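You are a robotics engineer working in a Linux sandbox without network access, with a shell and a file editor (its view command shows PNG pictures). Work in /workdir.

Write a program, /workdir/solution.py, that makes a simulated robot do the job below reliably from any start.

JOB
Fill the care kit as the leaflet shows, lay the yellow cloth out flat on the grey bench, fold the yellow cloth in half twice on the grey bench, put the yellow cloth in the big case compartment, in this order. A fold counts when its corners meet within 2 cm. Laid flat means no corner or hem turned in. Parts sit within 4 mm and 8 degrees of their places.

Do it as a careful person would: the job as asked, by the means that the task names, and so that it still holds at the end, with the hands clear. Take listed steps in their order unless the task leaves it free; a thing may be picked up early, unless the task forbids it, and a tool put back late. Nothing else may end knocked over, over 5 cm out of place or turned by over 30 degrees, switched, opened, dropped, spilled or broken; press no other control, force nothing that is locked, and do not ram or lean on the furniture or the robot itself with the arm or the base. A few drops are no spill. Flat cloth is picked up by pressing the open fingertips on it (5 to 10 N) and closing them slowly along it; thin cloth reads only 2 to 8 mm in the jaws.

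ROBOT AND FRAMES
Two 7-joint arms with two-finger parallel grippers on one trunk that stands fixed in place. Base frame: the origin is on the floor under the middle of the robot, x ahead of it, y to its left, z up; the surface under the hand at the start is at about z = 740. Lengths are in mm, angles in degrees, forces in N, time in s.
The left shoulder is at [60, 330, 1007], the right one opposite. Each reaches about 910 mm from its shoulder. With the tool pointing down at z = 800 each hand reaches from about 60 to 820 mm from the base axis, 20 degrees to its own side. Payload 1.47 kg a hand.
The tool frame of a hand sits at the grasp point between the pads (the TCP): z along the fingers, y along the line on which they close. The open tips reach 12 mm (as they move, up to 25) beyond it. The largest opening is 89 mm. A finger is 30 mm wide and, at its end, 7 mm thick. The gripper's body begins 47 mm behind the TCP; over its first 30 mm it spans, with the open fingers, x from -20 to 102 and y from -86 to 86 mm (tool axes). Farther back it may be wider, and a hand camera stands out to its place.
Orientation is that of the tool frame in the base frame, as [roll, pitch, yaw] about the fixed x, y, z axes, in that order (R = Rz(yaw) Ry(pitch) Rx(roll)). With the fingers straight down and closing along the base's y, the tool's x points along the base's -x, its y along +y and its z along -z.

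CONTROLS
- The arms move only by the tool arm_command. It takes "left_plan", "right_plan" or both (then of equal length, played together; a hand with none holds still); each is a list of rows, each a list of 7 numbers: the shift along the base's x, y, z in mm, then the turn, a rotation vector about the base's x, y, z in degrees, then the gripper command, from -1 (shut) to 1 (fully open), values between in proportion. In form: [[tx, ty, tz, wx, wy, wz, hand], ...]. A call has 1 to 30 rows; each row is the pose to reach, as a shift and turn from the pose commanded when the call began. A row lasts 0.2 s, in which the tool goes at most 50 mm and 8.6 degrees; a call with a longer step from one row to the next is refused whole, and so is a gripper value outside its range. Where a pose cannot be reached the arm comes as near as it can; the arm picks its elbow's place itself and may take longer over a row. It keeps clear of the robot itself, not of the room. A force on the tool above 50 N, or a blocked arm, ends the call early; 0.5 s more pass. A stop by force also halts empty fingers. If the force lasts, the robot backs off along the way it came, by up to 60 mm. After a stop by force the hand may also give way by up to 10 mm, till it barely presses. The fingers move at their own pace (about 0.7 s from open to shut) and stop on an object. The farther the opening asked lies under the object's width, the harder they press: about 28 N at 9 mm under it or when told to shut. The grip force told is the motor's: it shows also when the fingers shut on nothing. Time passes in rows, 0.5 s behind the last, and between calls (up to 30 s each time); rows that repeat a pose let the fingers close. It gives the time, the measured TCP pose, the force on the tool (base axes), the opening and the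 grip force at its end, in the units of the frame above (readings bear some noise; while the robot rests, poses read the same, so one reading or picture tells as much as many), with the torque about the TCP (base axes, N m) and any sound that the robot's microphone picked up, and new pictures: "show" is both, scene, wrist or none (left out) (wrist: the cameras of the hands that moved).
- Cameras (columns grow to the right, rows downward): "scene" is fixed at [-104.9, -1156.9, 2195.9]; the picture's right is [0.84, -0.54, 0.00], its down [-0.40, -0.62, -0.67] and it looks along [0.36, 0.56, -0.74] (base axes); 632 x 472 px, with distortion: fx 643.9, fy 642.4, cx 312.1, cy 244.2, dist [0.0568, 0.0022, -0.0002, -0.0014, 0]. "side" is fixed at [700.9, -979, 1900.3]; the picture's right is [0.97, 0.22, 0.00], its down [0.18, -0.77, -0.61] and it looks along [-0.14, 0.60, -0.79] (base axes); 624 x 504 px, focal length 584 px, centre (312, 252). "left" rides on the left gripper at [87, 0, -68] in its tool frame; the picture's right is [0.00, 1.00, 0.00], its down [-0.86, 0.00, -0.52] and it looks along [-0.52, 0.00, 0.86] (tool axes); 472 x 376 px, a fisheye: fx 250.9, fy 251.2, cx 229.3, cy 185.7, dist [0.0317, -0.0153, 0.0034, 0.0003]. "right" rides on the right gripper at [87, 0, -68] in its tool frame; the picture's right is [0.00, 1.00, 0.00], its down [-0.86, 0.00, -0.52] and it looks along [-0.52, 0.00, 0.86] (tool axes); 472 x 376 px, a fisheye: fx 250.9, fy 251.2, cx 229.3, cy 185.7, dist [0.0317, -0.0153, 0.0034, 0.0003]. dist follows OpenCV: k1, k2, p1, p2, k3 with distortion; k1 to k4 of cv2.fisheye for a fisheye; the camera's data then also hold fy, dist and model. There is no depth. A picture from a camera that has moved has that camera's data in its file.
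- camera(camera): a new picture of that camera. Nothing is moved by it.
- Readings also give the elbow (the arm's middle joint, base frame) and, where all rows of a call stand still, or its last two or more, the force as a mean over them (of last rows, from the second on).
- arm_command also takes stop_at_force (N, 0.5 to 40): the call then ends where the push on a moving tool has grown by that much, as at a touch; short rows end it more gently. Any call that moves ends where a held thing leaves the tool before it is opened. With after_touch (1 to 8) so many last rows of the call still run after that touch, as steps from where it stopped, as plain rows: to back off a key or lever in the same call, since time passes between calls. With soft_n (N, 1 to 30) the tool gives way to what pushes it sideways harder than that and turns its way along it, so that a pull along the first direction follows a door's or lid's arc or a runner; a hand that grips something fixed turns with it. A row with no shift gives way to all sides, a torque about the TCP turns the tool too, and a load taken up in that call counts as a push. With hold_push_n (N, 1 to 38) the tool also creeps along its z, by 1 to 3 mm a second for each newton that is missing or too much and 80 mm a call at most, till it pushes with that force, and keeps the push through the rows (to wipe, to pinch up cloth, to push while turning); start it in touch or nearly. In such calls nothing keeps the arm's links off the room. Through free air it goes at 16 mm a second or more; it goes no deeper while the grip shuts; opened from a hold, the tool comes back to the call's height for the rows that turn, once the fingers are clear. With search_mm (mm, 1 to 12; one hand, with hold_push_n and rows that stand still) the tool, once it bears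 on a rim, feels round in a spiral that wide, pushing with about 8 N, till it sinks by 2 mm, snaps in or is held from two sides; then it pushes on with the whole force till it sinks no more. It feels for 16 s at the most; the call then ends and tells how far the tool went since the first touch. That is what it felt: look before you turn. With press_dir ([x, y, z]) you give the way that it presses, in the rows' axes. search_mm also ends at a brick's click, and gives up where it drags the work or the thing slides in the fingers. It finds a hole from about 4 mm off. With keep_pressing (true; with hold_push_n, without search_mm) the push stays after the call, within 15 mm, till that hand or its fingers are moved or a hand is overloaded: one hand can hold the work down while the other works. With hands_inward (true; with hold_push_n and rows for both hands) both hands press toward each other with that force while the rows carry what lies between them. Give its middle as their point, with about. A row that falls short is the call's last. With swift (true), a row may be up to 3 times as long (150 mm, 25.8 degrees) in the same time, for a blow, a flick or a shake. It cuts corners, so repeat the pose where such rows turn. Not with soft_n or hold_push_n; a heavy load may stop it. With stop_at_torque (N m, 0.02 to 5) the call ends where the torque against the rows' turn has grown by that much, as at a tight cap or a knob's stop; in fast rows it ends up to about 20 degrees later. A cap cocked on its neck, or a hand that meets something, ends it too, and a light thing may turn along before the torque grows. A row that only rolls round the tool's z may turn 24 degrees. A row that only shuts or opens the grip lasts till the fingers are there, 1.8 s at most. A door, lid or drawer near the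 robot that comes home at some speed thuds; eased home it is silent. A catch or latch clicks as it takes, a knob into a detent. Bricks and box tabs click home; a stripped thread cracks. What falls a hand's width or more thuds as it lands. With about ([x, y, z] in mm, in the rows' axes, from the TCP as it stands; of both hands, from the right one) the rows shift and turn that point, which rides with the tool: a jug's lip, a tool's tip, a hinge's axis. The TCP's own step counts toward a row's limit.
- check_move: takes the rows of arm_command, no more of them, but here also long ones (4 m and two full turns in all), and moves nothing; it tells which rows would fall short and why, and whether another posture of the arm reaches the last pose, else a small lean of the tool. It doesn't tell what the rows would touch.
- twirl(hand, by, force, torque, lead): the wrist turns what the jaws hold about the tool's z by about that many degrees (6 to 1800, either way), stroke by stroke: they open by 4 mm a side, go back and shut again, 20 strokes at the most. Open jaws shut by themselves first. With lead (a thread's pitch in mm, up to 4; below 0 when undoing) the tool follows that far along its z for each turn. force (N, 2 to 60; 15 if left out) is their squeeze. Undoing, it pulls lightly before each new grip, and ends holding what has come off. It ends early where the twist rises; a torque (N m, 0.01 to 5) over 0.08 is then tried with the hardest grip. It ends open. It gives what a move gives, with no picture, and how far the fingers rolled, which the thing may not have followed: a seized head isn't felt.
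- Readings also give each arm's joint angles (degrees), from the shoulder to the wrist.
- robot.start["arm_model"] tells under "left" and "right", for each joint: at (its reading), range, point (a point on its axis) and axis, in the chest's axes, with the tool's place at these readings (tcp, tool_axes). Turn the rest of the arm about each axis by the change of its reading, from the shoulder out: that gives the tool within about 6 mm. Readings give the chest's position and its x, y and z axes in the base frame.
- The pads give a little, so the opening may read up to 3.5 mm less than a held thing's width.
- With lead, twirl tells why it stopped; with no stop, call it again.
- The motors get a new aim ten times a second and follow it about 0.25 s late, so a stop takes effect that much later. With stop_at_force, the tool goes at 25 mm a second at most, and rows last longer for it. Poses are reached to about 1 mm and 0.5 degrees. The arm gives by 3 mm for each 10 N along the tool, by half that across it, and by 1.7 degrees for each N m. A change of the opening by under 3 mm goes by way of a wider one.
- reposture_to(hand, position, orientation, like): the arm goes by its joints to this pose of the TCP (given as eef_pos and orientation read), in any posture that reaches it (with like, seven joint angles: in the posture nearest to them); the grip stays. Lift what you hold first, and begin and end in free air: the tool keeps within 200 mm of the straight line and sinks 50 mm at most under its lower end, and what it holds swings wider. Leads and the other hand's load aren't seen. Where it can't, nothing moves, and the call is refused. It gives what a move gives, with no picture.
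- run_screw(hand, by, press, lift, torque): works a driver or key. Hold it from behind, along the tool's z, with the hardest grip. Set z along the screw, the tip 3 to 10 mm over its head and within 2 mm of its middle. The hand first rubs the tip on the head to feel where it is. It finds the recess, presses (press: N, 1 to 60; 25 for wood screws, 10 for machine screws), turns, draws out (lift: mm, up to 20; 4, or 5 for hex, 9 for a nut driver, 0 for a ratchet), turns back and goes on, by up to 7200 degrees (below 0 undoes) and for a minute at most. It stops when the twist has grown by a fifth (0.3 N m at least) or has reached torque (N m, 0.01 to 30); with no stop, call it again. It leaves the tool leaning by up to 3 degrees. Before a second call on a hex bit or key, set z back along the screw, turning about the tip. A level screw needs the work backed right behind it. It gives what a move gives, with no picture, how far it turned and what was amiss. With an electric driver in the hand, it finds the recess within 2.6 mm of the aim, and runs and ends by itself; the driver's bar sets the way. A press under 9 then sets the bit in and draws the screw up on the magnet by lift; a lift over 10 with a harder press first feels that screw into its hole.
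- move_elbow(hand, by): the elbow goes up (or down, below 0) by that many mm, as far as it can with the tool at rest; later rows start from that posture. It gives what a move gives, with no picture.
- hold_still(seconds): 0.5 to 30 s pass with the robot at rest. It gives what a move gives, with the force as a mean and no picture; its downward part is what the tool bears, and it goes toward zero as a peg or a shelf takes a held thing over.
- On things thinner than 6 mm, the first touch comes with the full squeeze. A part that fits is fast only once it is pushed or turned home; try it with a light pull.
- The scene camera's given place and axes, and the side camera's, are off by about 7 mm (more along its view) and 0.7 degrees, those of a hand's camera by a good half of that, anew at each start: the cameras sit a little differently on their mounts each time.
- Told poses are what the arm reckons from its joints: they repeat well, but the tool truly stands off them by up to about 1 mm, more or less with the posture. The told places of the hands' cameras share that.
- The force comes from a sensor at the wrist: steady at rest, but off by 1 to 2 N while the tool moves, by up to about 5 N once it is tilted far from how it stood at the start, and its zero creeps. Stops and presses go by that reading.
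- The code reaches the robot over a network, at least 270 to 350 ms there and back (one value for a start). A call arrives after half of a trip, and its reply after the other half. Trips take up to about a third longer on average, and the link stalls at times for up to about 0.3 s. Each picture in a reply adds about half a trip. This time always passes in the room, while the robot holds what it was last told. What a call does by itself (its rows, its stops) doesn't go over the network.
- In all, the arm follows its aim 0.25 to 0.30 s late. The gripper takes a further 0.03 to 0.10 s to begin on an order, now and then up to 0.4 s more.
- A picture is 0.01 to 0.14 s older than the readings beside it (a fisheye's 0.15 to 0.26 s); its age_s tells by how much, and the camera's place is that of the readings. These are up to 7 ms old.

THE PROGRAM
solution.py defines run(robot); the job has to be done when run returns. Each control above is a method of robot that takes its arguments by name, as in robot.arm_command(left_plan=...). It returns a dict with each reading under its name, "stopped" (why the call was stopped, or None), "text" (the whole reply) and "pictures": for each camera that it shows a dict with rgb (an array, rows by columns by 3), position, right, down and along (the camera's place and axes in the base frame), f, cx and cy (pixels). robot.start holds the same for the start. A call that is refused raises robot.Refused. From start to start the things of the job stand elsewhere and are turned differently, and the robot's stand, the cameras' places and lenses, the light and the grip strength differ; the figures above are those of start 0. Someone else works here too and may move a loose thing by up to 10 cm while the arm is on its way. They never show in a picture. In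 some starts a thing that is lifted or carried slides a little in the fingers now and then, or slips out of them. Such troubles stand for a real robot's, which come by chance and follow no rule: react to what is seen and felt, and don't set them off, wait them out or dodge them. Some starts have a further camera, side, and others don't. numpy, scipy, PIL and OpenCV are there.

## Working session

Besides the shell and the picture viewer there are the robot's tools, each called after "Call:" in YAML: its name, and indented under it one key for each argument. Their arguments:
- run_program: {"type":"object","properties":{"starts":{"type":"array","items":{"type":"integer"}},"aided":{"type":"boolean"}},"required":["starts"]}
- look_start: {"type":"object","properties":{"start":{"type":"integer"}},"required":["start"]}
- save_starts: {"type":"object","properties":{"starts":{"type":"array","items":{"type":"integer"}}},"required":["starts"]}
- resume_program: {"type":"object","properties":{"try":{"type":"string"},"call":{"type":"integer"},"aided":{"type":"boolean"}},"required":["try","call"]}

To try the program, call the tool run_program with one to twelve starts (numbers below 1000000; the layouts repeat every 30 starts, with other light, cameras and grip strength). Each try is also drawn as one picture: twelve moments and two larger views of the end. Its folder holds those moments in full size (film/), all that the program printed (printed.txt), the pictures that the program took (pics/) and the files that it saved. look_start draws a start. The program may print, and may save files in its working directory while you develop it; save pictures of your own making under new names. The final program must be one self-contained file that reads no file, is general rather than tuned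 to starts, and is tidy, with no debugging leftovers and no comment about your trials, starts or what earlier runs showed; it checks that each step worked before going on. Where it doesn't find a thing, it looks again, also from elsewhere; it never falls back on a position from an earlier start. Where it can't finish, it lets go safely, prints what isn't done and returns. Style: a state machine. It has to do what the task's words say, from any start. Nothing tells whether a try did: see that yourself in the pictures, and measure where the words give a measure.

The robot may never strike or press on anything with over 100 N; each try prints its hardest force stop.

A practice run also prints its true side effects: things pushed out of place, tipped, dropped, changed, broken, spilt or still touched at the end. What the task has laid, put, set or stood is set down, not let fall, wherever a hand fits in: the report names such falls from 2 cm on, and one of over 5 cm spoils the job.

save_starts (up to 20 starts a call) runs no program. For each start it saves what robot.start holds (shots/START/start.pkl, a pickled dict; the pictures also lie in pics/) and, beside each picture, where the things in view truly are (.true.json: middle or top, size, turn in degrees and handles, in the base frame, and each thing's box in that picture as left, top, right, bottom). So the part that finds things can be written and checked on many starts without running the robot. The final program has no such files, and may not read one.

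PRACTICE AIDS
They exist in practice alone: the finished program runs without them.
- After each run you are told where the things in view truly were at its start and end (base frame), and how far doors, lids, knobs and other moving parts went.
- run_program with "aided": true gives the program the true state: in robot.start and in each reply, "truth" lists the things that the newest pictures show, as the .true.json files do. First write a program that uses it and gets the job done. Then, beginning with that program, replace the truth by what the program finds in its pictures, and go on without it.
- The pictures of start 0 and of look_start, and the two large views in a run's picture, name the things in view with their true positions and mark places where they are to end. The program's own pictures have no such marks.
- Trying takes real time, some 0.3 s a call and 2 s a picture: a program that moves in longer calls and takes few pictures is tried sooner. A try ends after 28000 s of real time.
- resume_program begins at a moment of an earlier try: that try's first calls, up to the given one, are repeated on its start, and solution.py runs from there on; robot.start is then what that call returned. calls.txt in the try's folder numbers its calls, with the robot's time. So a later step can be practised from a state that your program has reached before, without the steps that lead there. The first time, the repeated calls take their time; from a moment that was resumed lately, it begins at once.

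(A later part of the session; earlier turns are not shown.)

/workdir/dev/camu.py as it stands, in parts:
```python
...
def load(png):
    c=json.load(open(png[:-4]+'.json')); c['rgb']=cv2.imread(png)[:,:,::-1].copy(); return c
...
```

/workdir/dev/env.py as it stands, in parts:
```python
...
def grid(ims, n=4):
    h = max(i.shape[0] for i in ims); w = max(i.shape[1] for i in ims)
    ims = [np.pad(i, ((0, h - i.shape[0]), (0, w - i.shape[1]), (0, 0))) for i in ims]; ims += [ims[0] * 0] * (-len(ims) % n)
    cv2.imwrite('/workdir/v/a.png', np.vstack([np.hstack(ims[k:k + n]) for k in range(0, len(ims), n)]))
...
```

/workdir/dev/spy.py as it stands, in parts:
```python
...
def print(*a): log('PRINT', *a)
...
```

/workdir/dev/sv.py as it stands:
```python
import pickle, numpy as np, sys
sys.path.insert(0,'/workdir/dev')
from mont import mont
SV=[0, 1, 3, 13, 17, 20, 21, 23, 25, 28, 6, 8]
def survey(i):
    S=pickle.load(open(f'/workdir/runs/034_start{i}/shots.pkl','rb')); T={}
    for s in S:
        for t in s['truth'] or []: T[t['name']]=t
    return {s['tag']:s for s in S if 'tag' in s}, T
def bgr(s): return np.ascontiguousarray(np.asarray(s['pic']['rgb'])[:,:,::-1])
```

```bash
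cd /workdir; cat dev/steps.py dev/cl.py dev/log.py dev/whole.py dev/clothonly.py dev/spy.py mk; python3 dev/cl.py 048_start58 | cut -c1-220 | head -120
```

```text
exec(open('/workdir/dev/env.py').read())
import re
def steps(run):
    """one record per look at the cloth, with the action that followed"""
    d = f'/workdir/runs/{run}'; S = pickle.load(open(d + '/shots.pkl', 'rb')); cam = Camera(); out = []; shots = []
    for s in S:
        if s['name'] == 'left' and 'left_eef_pos' in s['readings'] and s['readings']['clock'] > 1 and cam.gain is None: view_of(s, cam)
    for l in open(d + '/log.txt'):
        if m := re.search(r'shot(\d+)', l): shots.append(int(m.group(1)))
        if m := re.search(r'> measure_bench.*mount (\[.*\])', l): cam.mount = np.array(eval(m.group(1)))
        if '> see_cloth' in l and 'NONE' not in l:
            t = [t for t in S[shots[-1]]['truth'] if t['name'] == 'yellow cloth']
            if t: out.append(dict(run=run, n=len(out), views=[view_of(S[k], cam) for k in shots[-2:]], truth=t[0], line=l, act='', spots={}, w={}, calls=[], msg=''))
        elif out:
            r = out[-1]
            if m := re.match(r'STATE (fetch|lay_out|smooth|fold_once|slide|fold_again|turn_p|carry|gather|pull|hang|shake)', l): r['act'] = m.group(1)
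            if l.startswith('PRINT'): r['msg'] += l[6:].strip()
            hs = re.findall(r'([LR]) (\[[^\]]*\]) y(-?\d+) j7 -?\d+ w([\d.]+)', l)
            if hs and r['act']:
                hs = {h: (np.array(eval(p)), float(y), float(w)) for h, p, y, w in hs}; r['calls'].append(hs)
                if not r['spots'] and all(p[2] < 772 for p, y, w in hs.values()): r['spots'] = hs; r['k'] = len(r['calls'])
                if r['spots'] and len(r['calls']) == r['k'] + 2: r['w'] = {h: v[2] for h, v in hs.items()}
    return out
def pic(r, half=205, n=230, k=1, tips=None):
    v, t = r['views'][k], r['truth']; c = np.array(t['own_corners'], float); q = np.vstack([c[:, :2], np.array(t['corners'])[:, :2]]); m = (q.min(0) + q.max(0)) / 2; g = np.mgrid[-half:half:n * 1j, -half:half:n * 1j]
    im = np.clip(sample(v.rgb, v.project(np.stack([m[0] - g[0], m[1] - g[1], 0 * g[0] + 742], -1))), 0, 255).astype(np.uint8)[:, :, ::-1].copy()
    px = lambda p: (int((half - (p[1] - m[1])) * n / 2 / half), int((half - (p[0] - m[0])) * n / 2 / half))
    for p in c: cv2.circle(im, px(v.on_level(v.project(p), 742)), 2, (0, 0, 255), -1)
    for x, y, z, me in tips if tips is not None else re.findall(r'\((-?\d+),(-?\d+),(\d+)\):([\d.]+)', r['line']):
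        p = vec(float(x), float(y))
        if float(me) > 0.1: cv2.circle(im, px(p), 4, (255, 0, 0), 1); cv2.putText(im, f'{float(me)*100:.0f}', np.add(px(p + 20 * unit(p - m)), (-7, 4)), 0, 0.36, (0, 255, 0), 1)
    for h, (p, y, w) in r['spots'].items():
        for s in (-1, 1): cv2.line(im, px(p[:2] + s * (w / 2 + 3) * toward(y + 90) - 15 * toward(y)), px(p[:2] + s * (w / 2 + 3) * toward(y + 90) + 15 * toward(y)), (0, 0, 0) if r['w'].get(h, 9) > 0.9 else (255, 0, 255), 2)
    cv2.putText(im, f"{r['run'][9:]}.{r['n']} {t['lies_open']} {r['act'][:6]} {list(r['w'].values())}", (3, 11), 0, 0.4, (255, 255, 255), 1)
    return im
def runs(prefix): return [os.path.basename(d) for d in sorted(glob.glob(f'/workdir/runs/{prefix}*'))]
if __name__ == '__main__':
    R = [r for run in sum((runs(p) for p in sys.argv[1].split(',')), []) for r in steps(run)]
    grid([pic(r) for r in R if eval(sys.argv[2])][:int(sys.argv[3])], 7)
import sys,re
d=f'/workdir/runs/{sys.argv[1]}/log.txt'; L=open(d).read().split('\n'); clock=0; n=0; on=False
lo,hi=(float(sys.argv[2]),float(sys.argv[3])) if len(sys.argv)>2 else (0,1e9)
for l in L:
    if m:=re.search(r'#(\d+) \[([\d.]+) r',l): n,clock=m[1],float(m[2])
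    if m:=re.search(r'shot(\d+)',l): shot=m[1]
    if 'STATE measure_bench' in l: on=True
    if not on or not lo<=clock<=hi: continue
    if m:=re.match(r'\s+> see_cloth (f\d) cover ([\d.]+) whole (\w)\w+ len (\[.*?\]) rag ([\d.]+) clip ([\d.]+)',l): print(f'#{n} t{clock:.0f} s{shot}',*m.groups(),end=' ')
    elif m:=re.match(r'\s+TRUE ([\d.]+) z(\d+) (\[\[.*\]\]) GAPS(.*?) ?cpu',l): print('T',m[1],'z'+m[2],m[3].replace(' ',''),m[4])
    elif m:=re.match(r'STATE (fetch|lay_out|smooth|fold_once|slide|fold_again|turn_p|carry|gather|check_case|retr|find_cl)',l): print(m[1].upper(),end=' ')
    elif l.startswith('PRINT'): print(l[:90])
    elif 'measure_bench front' in l: print(l[18:90])

IDS={0: [390.2, 37.1, 1080.1], 1: [446.7, 120.7, 1045.0], 2: [458.3, 64.5, 1003.2], 3: [436.1, 154.7, 1043.3], 4: [375.2, 111.3, 1082.3], 5: [443.9, 130.0, 1006.1], 6: [385.0, 71.3, 1082.6], 7: [427.5, 177.1, 1065.0], 8: [465.5, 258.7, 1006.6], 9: [376.8, 105.6, 1073.5], 10: [409.2, 216.1, 1054.6], 11: [409.6, 215.2, 1024.5], 12: [413.9, 205.7, 1073.8], 13: [453.0, 95.2, 1008.0], 14: [381.1, 91.6, 1056.9], 15: [445.9, 123.8, 1014.9], 16: [388.1, 52.9, 1072.0], 17: [447.7, 117.7, 1051.4], 18: [422.3, 190.7, 1086.5], 19: [415.1, 205.7, 1058.5], 20: [479.5, 235.7, 1010.5], 21: [437.2, 151.9, 1048.4], 22: [362.3, 147.7, 1094.4], 23: [375.9, 107.7, 1091.6], 24: [469.9, 138.4, 1002.6], 25: [416.9, 200.3, 1069.5], 26: [429.4, 174.6, 1070.9], 27: [390.4, 31.1, 1095.3], 28: [365.9, 139.4, 1097.1], 29: [451.9, 99.5, 1050.6]}

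import pickle, builtins, time
def which(robot): return min(IDS,key=lambda i: np.linalg.norm(np.subtract(IDS[i],robot.start['left_eef_pos'])))
LOG = open('log.txt', 'w'); TRUTH = {}; SHOTS = []
def log(*a): builtins.print(*a, file=LOG, flush=True)
def note(rep):
    for t in rep.get('truth') or []: TRUTH[t['name']] = t
    for name, p in (rep.get('pictures') or {}).items():
        SHOTS.append(dict(name=name, pic=p, truth=rep.get('truth'), readings={k: v for k, v in (rep if 'left_eef_pos' in rep else LAST[0]).items() if k not in ('pictures', 'truth')}))
LAST = [None]; LIMIT = [1e9]
class Spy:
    def __init__(s, robot):
        s._r = robot; s.start = robot.start; s.Refused = robot.Refused; s.n = 0; LAST[0] = robot.start; note(robot.start)
    def __getattr__(s, name):
        def f(**k):
            t = time.time(); s.n += 1
            try: rep = getattr(s._r, name)(**k)
            except s.Refused as e:
                log('  #', s.n, name, 'REFUSED', e); raise
            note(rep)
            if (rep.get('clock') or 0) > LIMIT[0]: raise TimeoutError('dev limit')
            hs = [h for h in HANDS if h + '_plan' in k or k.get('hand') == h]
            if 'left_eef_pos' in rep: LAST[0] = rep
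            extra = [l for l in rep['text'].split('\n') if 'reach' in l or 'sound' in l or 'heard' in l or 'short' in l]
            log(f"  #{s.n} [{rep.get('clock')} r{time.time()-t:.0f}] {name[:7]}", k.get('camera', ''), f'shot{len(SHOTS)-1}' if rep.get('pictures') else '', *[f"{h[0].upper()} {rep[h+'_eef_pos']} y{yaw_and_lean(Rotation.from_euler('xyz', rep[h+'_orientation'], degrees=True).as_matrix())[0]:.0f} j7 {rep[h+'_joint angles'][6]:.0f} w{rep[h+'_width']} F{rep[h+'_force']}" for h in hs if h + '_eef_pos' in rep], (rep['stopped'] or '')[:75], *extra)
            return rep
        return f
def dump(): pickle.dump(SHOTS, open('shots.pkl', 'wb'))
def ticket(name):
    import os
    for n in range(100):
        try: os.mkdir(f'/tmp/ticket_{name}_{n}'); return n
        except FileExistsError: pass

LIMIT[0] = 1050

KitStates.choose_move = lambda s: s.measure_bench
LIMIT[0] = 600
import functools, traceback
_run = run; _print = print
def print(*a): log('PRINT', *a)
def _spy(cls, name, after=None):
    f = getattr(cls, name)
    @functools.wraps(f)
    def g(self, *a, **k):
        t = time.process_time()
        if not a and not k: log('STATE', name)
        r = f(self, *a, **k)
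        if after: log('   >', name, after(self, r, *a), f'cpu{time.process_time()-t:.1f}')
        return r
    setattr(cls, name, g)
def _pp(p): return f'{p.place.round(1)} t{angle_between(p.axes[:, 2], UP):.0f}'
def _tr(name):
    t = TRUTH.get(name); return f"TRUE {t['centre']} t{t['tilt']}" if t else ''
def _mv(s, r):
    m = s.move
    return m and f'{m.part.name} {getattr(s.carry_on, "__name__", 0)} grip {m.grip.place.round(0)} pitch {angle_between(m.grip.axes[:, 2], -UP):.0f} open {m.opening:.0f} from {_pp(m.start)} {np.round(vec(*yaw_and_lean((m.start @ m.grip).axes)))} to {m.goal.place.round()} {np.round(vec(*yaw_and_lean((m.goal @ m.grip).axes)))}'
_AFTER = dict(choose_move=_mv, find_case=lambda s, r: f'{s.case.place.round(1)} {bearing(s.case.axes[:, 0]):.2f} {s.cameras["right"].mount.round(2)} ' + _tr('care kit case'),
    find_parts=lambda s, r: [f'{p.name} {_pp(q)} {_tr(p.name)}' for p, q in s.loose.items()],
    see_load=lambda s, r, v: f'{s.in_hand[1].place.round(1)} planned {s.move.grip.inverse().place.round(1)} {_pp(v.hand_pose @ s.in_hand[1])} {_tr(s.move.part.name)}',
    sits_right=lambda s, r, p, v: f'{p.name} {r} {_pp(s.case @ p.seat())} {_tr(p.name)}')
def _ct(s=None):
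    t = TRUTH.get('yellow cloth')
    if not t: return ''
    c = np.array(t['own_corners']); g = ' '.join(f'{i}{j}:{int(norm(c[i] - c[j]))}' for i, j in ((0, 3), (1, 2), (0, 1), (2, 3), (0, 2), (1, 3)) if norm(c[i] - c[j]) < 60)
    return f"TRUE {t['lies_open']} z{t['top_z']:.0f} {c.astype(int).tolist()} GAPS {g}"
def _sc(s, c, *a):
    if not c: return 'NONE ' + _ct()
    return (f'f{s.folds} cover {c.cover:.2f} whole {c.whole} len {c.lengths.round().astype(int).tolist()} rag {c.ragged:.1f} clip {c.clipped:.1f} quad {c.corners.round().astype(int).tolist()} tips '
            + ' '.join(f'({t.place[0]:.0f},{t.place[1]:.0f},{t.place[2]:.0f}):{t.merit:.2f}' for t in c.tips[:5]) + '\n        ' + _ct())
_AFTER.update(check_case=lambda s, r: _sc(s, s.cloth), see_cloth=_sc, measure_bench=lambda s, r: f"front {s.front:.1f} brink {s.brink:.1f} zone {s.zone.round()} case {s.case.place.round(1)} mount {s.cameras['left'].mount.round(3).tolist()}",
              pinch=lambda s, r, spots, *a: [(h, spots[h].place[:2].round().tolist(), s.arms.opening(h)) for h in spots], scoop=lambda s, r, *a: (r.round(1), s.arms.opening('left')))
for _c in ClothStates.__mro__[:-1]:
    for _n, _f in list(vars(_c).items()):
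        if callable(_f) and (_n in _AFTER or (_f.__code__.co_argcount == 1 and _n not in ('standing', '__init__', 'fold_x', 'clear_case', 'clear_bench', 'view_case') and (_f.__doc__ or _c is not Worker) and _n not in getattr(_c, '_quiet', ()))): _spy(_c, _n, _AFTER.get(_n))
_fit = fit_to_edges
def fit_to_edges(thing, pose, views, *a, **k):
    r = _fit(thing, pose, views, *a, **k)
    if len(views) == 1: log('     fit', getattr(thing, 'name', 'case'), (r[0].place - pose.place).round(1), turn_vector(r[0].axes @ pose.axes.T).round(1), f'share {r[1]:.2f}', f'trust {thing.trust(r[0], views, r[1]):.2f}' if hasattr(thing, 'trust') else '')
    return r
def run(robot):
    try: _run(Spy(robot))
    except Exception: print('CRASH', traceback.format_exc())
    finally: dump(); log('CPU', time.process_time())
#!/bin/sh
# ./mk [dev files to insert before the run loop]
extra=""; for n in "$@"; do extra="$extra dev/$n.py"; done
cat src/[a-y]_*.py dev/log.py $extra src/z_run.py dev/spy.py > solution.py
 front 240.0 brink 493.6 zone [486.  70.] case [ 393.9 -350.4  781.9] mo
FIND_CL #158 t353 s52 f0 0.24 T [72, 273, 151, 258] 33.8 34.0 T 0.25 z809 [[404,135,741],[491,179,741],[611,309,741],[506,127,748]]  13:54
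LAY_OUT #175 t399 s54 f0 0.52 F [274, 254, 315, 184] 65.5 14.6 T 0.25 z1021 [[429,-378,910],[379,-160,742],[512,-117,741],[422,-344,867]]  03:55
RETR #190 t441 s56 f0 0.32 F [188, 231, 124, 241] 48.4 6.7 T 0.21 z1021 [[318,-334,915],[440,-191,758],[490,-218,758],[373,-366,870]]  12:56
RETR #205 t486 s58 f0 0.29 F [179, 255, 131, 236] 52.6 36.6 T 0.19 z1023 [[324,-301,916],[396,-206,758],[486,-208,758],[362,-366,876]]  
RETR #220 t532 s60 f0 0.33 F [201, 253, 115, 235] 51.5 15.6 T 0.2 z1023 [[324,-291,928],[416,-197,758],[482,-188,758],[365,-346,878]]  
RETR #235 t573 s62 f0 0.20 T [163, 126, 185, 143] 38.3 60.5 T 0.21 z800 [[444,136,741],[450,16,744],[444,-51,741],[412,53,741]]  13:53
FETCH #247 t601 s64 f0 0.17 T [198, 148, 126, 164] 51.2 97.5 T 0.19 z797 [[389,176,741],[501,123,748],[562,125,743],[455,105,741]]  13:49
FETCH #259 t636 s66 f0 0.24 T [162, 203, 132, 168] 43.2 24.0 T 0.26 z796 [[409,103,741],[532,72,749],[608,83,744],[473,-47,741]]  
LAY_OUT #276 t681 s68 f0 0.51 T [293, 100, 310, 218] 42.4 13.6 T 0.53 z773 [[362,190,741],[565,72,741],[636,-41,743],[355,-19,740]]  
LAY_OUT PRINT lay_out: the left hand fell short
FIND_CL #287 t706 s72 f0 0.51 T [297, 169, 275, 204] 26.4 9.3 T 0.53 z773 [[362,190,741],[565,72,741],[636,-41,743],[355,-19,740]]  
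LAY_OUT #304 t750 s74 f0 0.88 T [287, 308, 312, 272] 7.4 10.0 T 0.89 z760 [[321,213,746],[616,187,741],[613,-110,741],[344,-47,741]]  
SMOOTH #316 t779 s77 f0 0.57 F [528, 490, 456, 249] 150.4 122.5 T 0.13 z1123 [[301,-221,816],[357,-163,1089],[342,-209,909],[376,-269,761]]  
RETR PRINT retrieve_cloth: the right hand did not get hold of the cloth
FIND_CL #335 t824 s81 f0 0.51 F [509, 395, 558, 277] 137.0 249.0 T 0.14 z1124 [[385,-58,817],[438,-14,1093],[410,-32,911],[435,-128,756]]  
RETR PRINT retrieve_cloth: the right hand did not get hold of the cloth
FIND_CL #354 t865 s85 f0 0.57 F [486, 472, 310, 515] 169.4 301.1 T 0.14 z1124 [[366,-62,817],[418,-17,1094],[390,-31,912],[417,-130,756]]  
RETR PRINT retrieve_cloth: the right hand did not get hold of the cloth
FIND_CL #373 t905 s89 f0 0.57 F [402, 477, 326, 485] 161.0 227.7 T 0.14 z1124 [[368,-60,817],[419,-16,1095],[390,-31,912],[416,-131,756]]  
RETR PRINT retrieve_cloth: the right hand did not get hold of the cloth
FIND_CL #392 t949 s93 f0 0.57 F [430, 471, 304, 494] 155.8 255.0 T 0.14 z1125 [[368,-63,818],[419,-17,1095],[392,-27,914],[421,-129,756]]  
RETR PRINT retrieve_cloth: the right hand did not get hold of the cloth
FIND_CL #411 t994 s97 f0 0.59 F [426, 485, 304, 495] 156.7 254.7 T 0.13 z1125 [[365,-64,818],[418,-21,1094],[390,-41,914],[421,-134,757]]  
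RETR PRINT retrieve_cloth: the right hand did not get hold of the cloth
FIND_CL #430 t1036 s101 f0 0.61 F [390, 461, 317, 485] 163.3 223.8 T 0.13 z1125 [[367,-61,818],[414,-18,1095],[386,-29,916],[415,-134,758]]  
RETR PRINT CRASH Traceback (most recent call last):
```

```bash
cd /workdir; grep -n "#30[4-9] \|#31[0-9] \|#1[67][0-9] " runs/048_start58/log.txt | cut -c1-260; cat > dev/shots.py <<'E'
exec(open('/workdir/dev/env.py').read())
S = pickle.load(open(f'/workdir/runs/{sys.argv[1]}/shots.pkl','rb'))
ims=[]
for k in eval(sys.argv[2]):
    im=np.ascontiguousarray(S[k]['pic']['rgb'][:,:,::-1]); im=cv2.resize(im,(472,376)); cv2.putText(im,f"{k} {S[k]['name']}",(4,16),0,0.6,(255,255,255),2); ims.append(im)
grid(ims,int(sys.argv[3]) if len(sys.argv)>3 else 3)
E
python3 dev/shots.py 048_start58 "[53,54,75,76,77,80]"
```

```text
304:  #160 [359.4 r7] arm_com   L [613.2, 269.0, 844.1] y-148 j7 48 w40.0 F[-0.5, 0.4, 0.0] R [438.3, 147.8, 844.2] y-122 j7 -41 w40.5 F[0.6, 0.2, 0.4] 
305:  #161 [361.4 r7] arm_com   L [612.9, 270.1, 789.4] y-148 j7 50 w40.0 F[-0.1, 0.3, -0.5] R [439.7, 149.3, 788.8] y-122 j7 -42 w40.5 F[0.7, -0.2, 0.2] 
306:  #162 [362.9 r7] arm_com   L [613.3, 269.8, 767.7] y-148 j7 51 w40.0 F[-0.2, 0.0, -0.3] R [439.9, 148.0, 767.9] y-122 j7 -42 w40.5 F[0.1, -0.2, 3.5] 
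307:  #163 [366.8 r23] arm_com   L [615.1, 270.3, 764.8] y-147 j7 51 w1.9 F[-1.5, 1.2, 7.2] R [439.9, 147.7, 768.2] y-122 j7 -41 w4.1 F[1.3, 0.3, 5.5] 
308:  #164 [368.0 r9] arm_com   L [613.1, 269.3, 782.2] y-147 j7 50 w1.9 F[-0.2, 0.2, -0.1] R [439.6, 147.3, 786.4] y-122 j7 -41 w3.5 F[0.3, 0.1, 0.1] 
310:  #165 [371.1 r21] arm_com   L [429.8, 176.5, 875.3] y-90 j7 109 w1.9 F[-0.2, 0.3, -0.4] R [429.1, -36.0, 875.0] y-90 j7 -92 w3.5 F[0.3, 0.1, 0.2] 
311:  #166 [373.5 r16] arm_com   L [430.5, 202.8, 875.2] y-90 j7 105 w1.9 F[-0.4, -0.7, -0.3] R [430.5, -49.9, 875.0] y-90 j7 -94 w3.5 F[0.9, 0.8, 0.2] stopped in row 7 (right hand): the force on the tool changed by as much as 
312:  #167 [378.1 r37] arm_com   L [696.2, 192.9, 1075.0] y-90 j7 117 w1.9 F[-0.3, 0.0, -0.2] R [695.7, -54.2, 1076.1] y-90 j7 -92 w3.5 F[1.0, 0.5, 0.0] 
313:  #168 [382.6 r30] arm_com   L [390.8, 192.8, 797.4] y-90 j7 111 w1.9 F[-0.4, 0.0, -0.3] R [391.2, -53.2, 796.3] y-90 j7 -94 w3.2 F[0.7, 0.1, -0.1] 
314:  #169 [384.5 r12] arm_com   L [391.1, 192.8, 769.3] y-90 j7 115 w1.9 F[0.0, -0.1, -0.1] R [392.3, -53.7, 770.6] y-90 j7 -96 w3.2 F[0.8, 0.1, 3.3] 
315:  #170 [387.5 r20] arm_com   L [351.7, 192.5, 763.5] y-90 j7 114 w50.8 F[0.2, 1.1, 2.7] R [351.8, -54.0, 764.1] y-90 j7 -94 w50.5 F[1.9, -0.1, 3.8] 
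316:  #171 [389.2 r8] arm_com   L [350.9, 192.7, 802.4] y-90 j7 109 w50.5 F[-0.4, 0.4, -0.5] R [351.2, -53.8, 802.5] y-90 j7 -91 w50.0 F[0.7, 0.0, -0.2] 
318:  #172 [391.9 r11] arm_com   R [400.4, -310.9, 999.8] y-90 j7 -115 w50.0 F[0.2, 0.2, 0.0] 
319:  #173 [395.6 r12] arm_com   L [396.0, 44.1, 1086.4] y-90 j7 135 w88.3 F[-0.3, 0.5, -0.1] 
320:  #174 [None r3] camera left shot53 
321:  #175 [398.8 r9] arm_com   L [546.4, 43.1, 1086.6] y-90 j7 132 w88.3 F[-0.3, 0.1, -0.2] 
322:  #176 [None r2] camera left shot54 
327:  #177 [403.5 r14] arm_com   L [400.3, 389.4, 1000.1] y-160 j7 8 w88.3 F[0.0, 0.2, -0.1] 
328:  #178 [407.5 r15] arm_com   R [415.9, -280.5, 865.3] y180 j7 -35 w40.0 F[0.9, -0.1, -0.2] 
329:  #179 [408.8 r5] arm_com   R [415.9, -279.9, 810.1] y-180 j7 -38 w40.0 F[1.1, -0.5, 0.6] 
510:  #304 [750.5 r3] arm_com   L [546.3, 44.0, 1086.9] y-90 j7 109 w88.8 F[-0.8, 0.2, -0.6] 
511:  #305 [None r2] camera left shot74 
516:  #306 [757.8 r9] arm_com   L [609.2, 161.4, 844.4] y-136 j7 82 w23.5 F[-0.3, 0.0, -0.4] R [349.0, -44.0, 844.6] y-136 j7 2 w23.5 F[0.5, -0.3, 0.2] 
517:  #307 [759.0 r2] arm_com   L [609.3, 160.4, 791.6] y-136 j7 86 w23.5 F[-0.8, -0.3, 0.6] R [351.8, -44.6, 791.1] y-136 j7 -14 w23.5 F[0.1, 0.0, 0.3] 
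518:  #308 [760.5 r4] arm_com   L [608.9, 161.1, 767.6] y-136 j7 86 w23.5 F[-0.7, 0.0, -0.3] R [349.9, -44.3, 768.3] y-136 j7 -19 w23.5 F[0.6, 0.0, 0.6] 
519:  #309 [763.7 r13] arm_com   L [628.2, 201.3, 763.0] y-136 j7 82 w50.5 F[-1.9, -1.4, 2.3] R [338.7, -73.7, 764.5] y-136 j7 -18 w50.0 F[1.9, 0.4, 0.8] 
520:  #310 [765.4 r6] arm_com   L [627.7, 201.8, 801.4] y-136 j7 80 w50.5 F[-1.2, -0.8, -0.3] R [338.4, -74.1, 804.3] y-136 j7 -1 w50.0 F[0.8, 0.0, 0.2] 
522:  #311 [768.0 r13] arm_com   R [400.2, -311.1, 999.7] y-136 j7 -7 w50.0 F[0.6, -0.4, 0.5] 
523:  #312 [771.9 r17] arm_com   L [534.4, 27.4, 1086.2] y-90 j7 136 w88.3 F[-0.7, 0.0, -0.6] 
524:  #313 [None r3] camera left shot75 
525:  #314 [775.2 r11] arm_com   L [383.7, 27.8, 1087.4] y-90 j7 138 w88.3 F[-0.7, 0.1, -0.8] 
526:  #315 [None r3] camera left shot76 
527:  #316 [778.9 r14] arm_com   L [300.3, -194.9, 1086.2] y-90 j7 167 w88.3 F[-0.5, 0.3, -0.7] 
528:  #317 [None r3] camera left shot77 
533:  #318 [784.9 r27] arm_com   L [399.4, 389.6, 1000.1] y-160 j7 10 w88.3 F[-0.6, -0.1, -0.4] 
534:  #319 [788.4 r13] arm_com   R [612.6, -168.9, 859.5] y180 j7 39 w40.0 F[0.7, -0.2, 1.2] 
```

View /workdir/v/a.png

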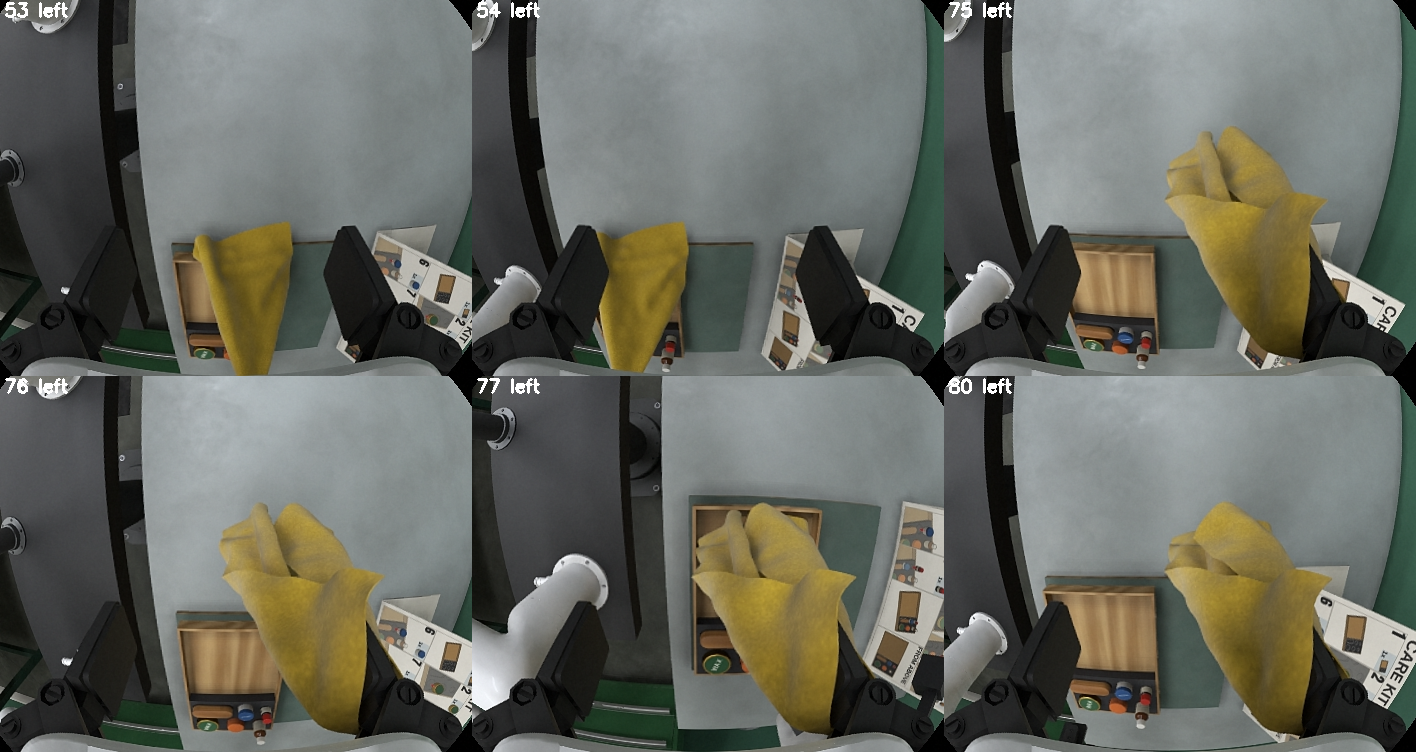

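```bash
cd /workdir; grep -c "see_cloth" runs/0[34]*/log.txt | awk -F: '{s+=$2} END {print s" looks"}'; grep -E "TRUE [0-9.]+ z(8[5-9][0-9]|9[0-9][0-9]|1[0-9][0-9][0-9]) " runs/*/log.txt | cut -c1-150 | awk -F: '!a[$1]++'; ls runs/048_start58 runs/048_start58/film | head -40; cat runs/048_start58/calls.txt | sed -n '168,172p;307,311p' | cut -c1-300
```

```text
910 looks
runs/048_start40/log.txt:        TRUE 0.09 z1007 [[430, 523, 965], [421, 522, 988], [433, 526, 999], [452, 511, 1002]] GAPS 03:44 12:16 01:24 23:24 02
runs/048_start58/log.txt:        TRUE 0.25 z1021 [[429, -378, 910], [379, -160, 742], [512, -117, 741], [422, -344, 867]] GAPS 03:55 cpu0.2
runs/048_start58:
calls.txt
film
film.png
log.txt
pics
printed.txt
shots.pkl
solution.py

runs/048_start58/film:
00_0s.png
01_42s.png
02_85s.png
03_112s.png
04_166s.png
05_239s.png
06_334s.png
07_474s.png
08_660s.png
09_775s.png
10_910s.png
11_1051s.png
168 382.6 s arm_command
169 384.5 s arm_command
170 387.5 s arm_command
171 389.2 s arm_command
172 391.9 s arm_command
307 759.0 s arm_command
308 760.5 s arm_command
309 763.7 s arm_command
310 765.4 s arm_command
311 768.0 s arm_command
```

```bash
cd /workdir; python3 - <<'E'
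import cv2,numpy as np
ims=[cv2.imread(f'runs/048_start58/film/{n}.png') for n in ('09_775s','10_910s','11_1051s','07_474s')]
print(ims[0].shape)
cv2.imwrite('v/a.png',np.vstack([np.hstack(ims[:2]),np.hstack(ims[2:])]))
E
grep -n "carry_packet" -A22 runs/048_start40/log.txt | cut -c1-230 | head -60
```

```text
(400, 640, 3)
554:STATE carry_packet
555-  #339 [765.3 r3] arm_com   R [442.7, -337.5, 925.1] y90 j7 98 w88.9 F[0.3, -0.1, 0.1] 
556-  #340 [None r2] camera right shot87 
557-     fit case [-0.2 -0.2  0. ] [-0.  0.  0.] share 0.96 
558-  #341 [768.2 r3] arm_com   R [329.3, -559.5, 1000.8] y90 j7 70 w88.9 F[0.6, 0.0, 0.2] 
559-  #342 [773.6 r7] arm_com   L [403.9, 650.2, 761.8] y-180 j7 -18 w80.2 F[-0.6, 0.5, 1.1] 
560-  #343 [775.5 r2] arm_com   L [403.6, 604.3, 738.9] y-180 j7 -16 w80.2 F[-0.2, 0.1, 0.7] 
561-  #344 [778.7 r11] arm_com   L [404.2, 592.5, 781.6] y-180 j7 -13 w80.2 F[0.1, 0.2, 1.0] 
562-  #345 [781.8 r17] arm_com   L [404.2, 621.9, 757.7] y179 j7 -19 w4.9 F[-0.7, -1.8, 9.2] 
563-   > scoop (array([404.1, 601.2, 743.7,  55. ]), 4.9) cpu0.0
564-  #346 [785.0 r21] arm_com   L [403.4, 558.5, 914.5] y-180 j7 -2 w4.2 F[-0.4, 0.1, 0.5] 
565-  #347 [791.5 r38] arm_com   L [460.3, -239.7, 939.7] y180 j7 67 w4.2 F[-0.3, 0.1, 0.4] 
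566-  #348 [796.5 r34] arm_com   L [459.9, -127.9, 791.4] y-180 j7 70 w4.2 F[0.3, -0.2, 1.0] 
567-  #349 [797.9 r8] arm_com   L [459.6, -127.9, 791.3] y-180 j7 70 w14.1 F[-0.2, -0.2, 0.7] 
568-  #350 [800.8 r17] arm_com   L [459.4, -92.6, 871.4] y-180 j7 66 w14.1 F[-0.6, -0.1, 0.5] 
569-STATE check_case
570-  #351 [806.2 r30] arm_com   L [400.1, 489.8, 999.7] y-160 j7 36 w14.1 F[-0.5, -0.1, 0.4] 
571-  #352 [810.3 r16] arm_com   R [378.9, -178.6, 948.5] y150 j7 68 w88.9 F[0.5, -0.4, 0.0] 
572-  #353 [None r3] camera right shot88 
573-  #354 [813.0 r8] arm_com   R [469.1, -180.1, 948.1] y150 j7 61 w88.9 F[0.2, -0.2, -0.2] 
574-  #355 [None r2] camera right shot89 
575-   > check_case f2 cover 0.23 whole True len [155, 147, 155, 143] rag 11.1 clip 8.1 quad [[307, 478], [462, 477], [465, 624], [310, 621]] tips (307,481,750):0.80 (463,478,747):0.72 (461,624,747):0.47 (309,601,747):0.12 (357,62
576-        TRUE 0.09 z1007 [[430, 523, 965], [421, 522, 988], [433, 526, 999], [452, 511, 1002]] GAPS 03:44 12:16 01:24 23:24 02:34 13:35 cpu0.1
```

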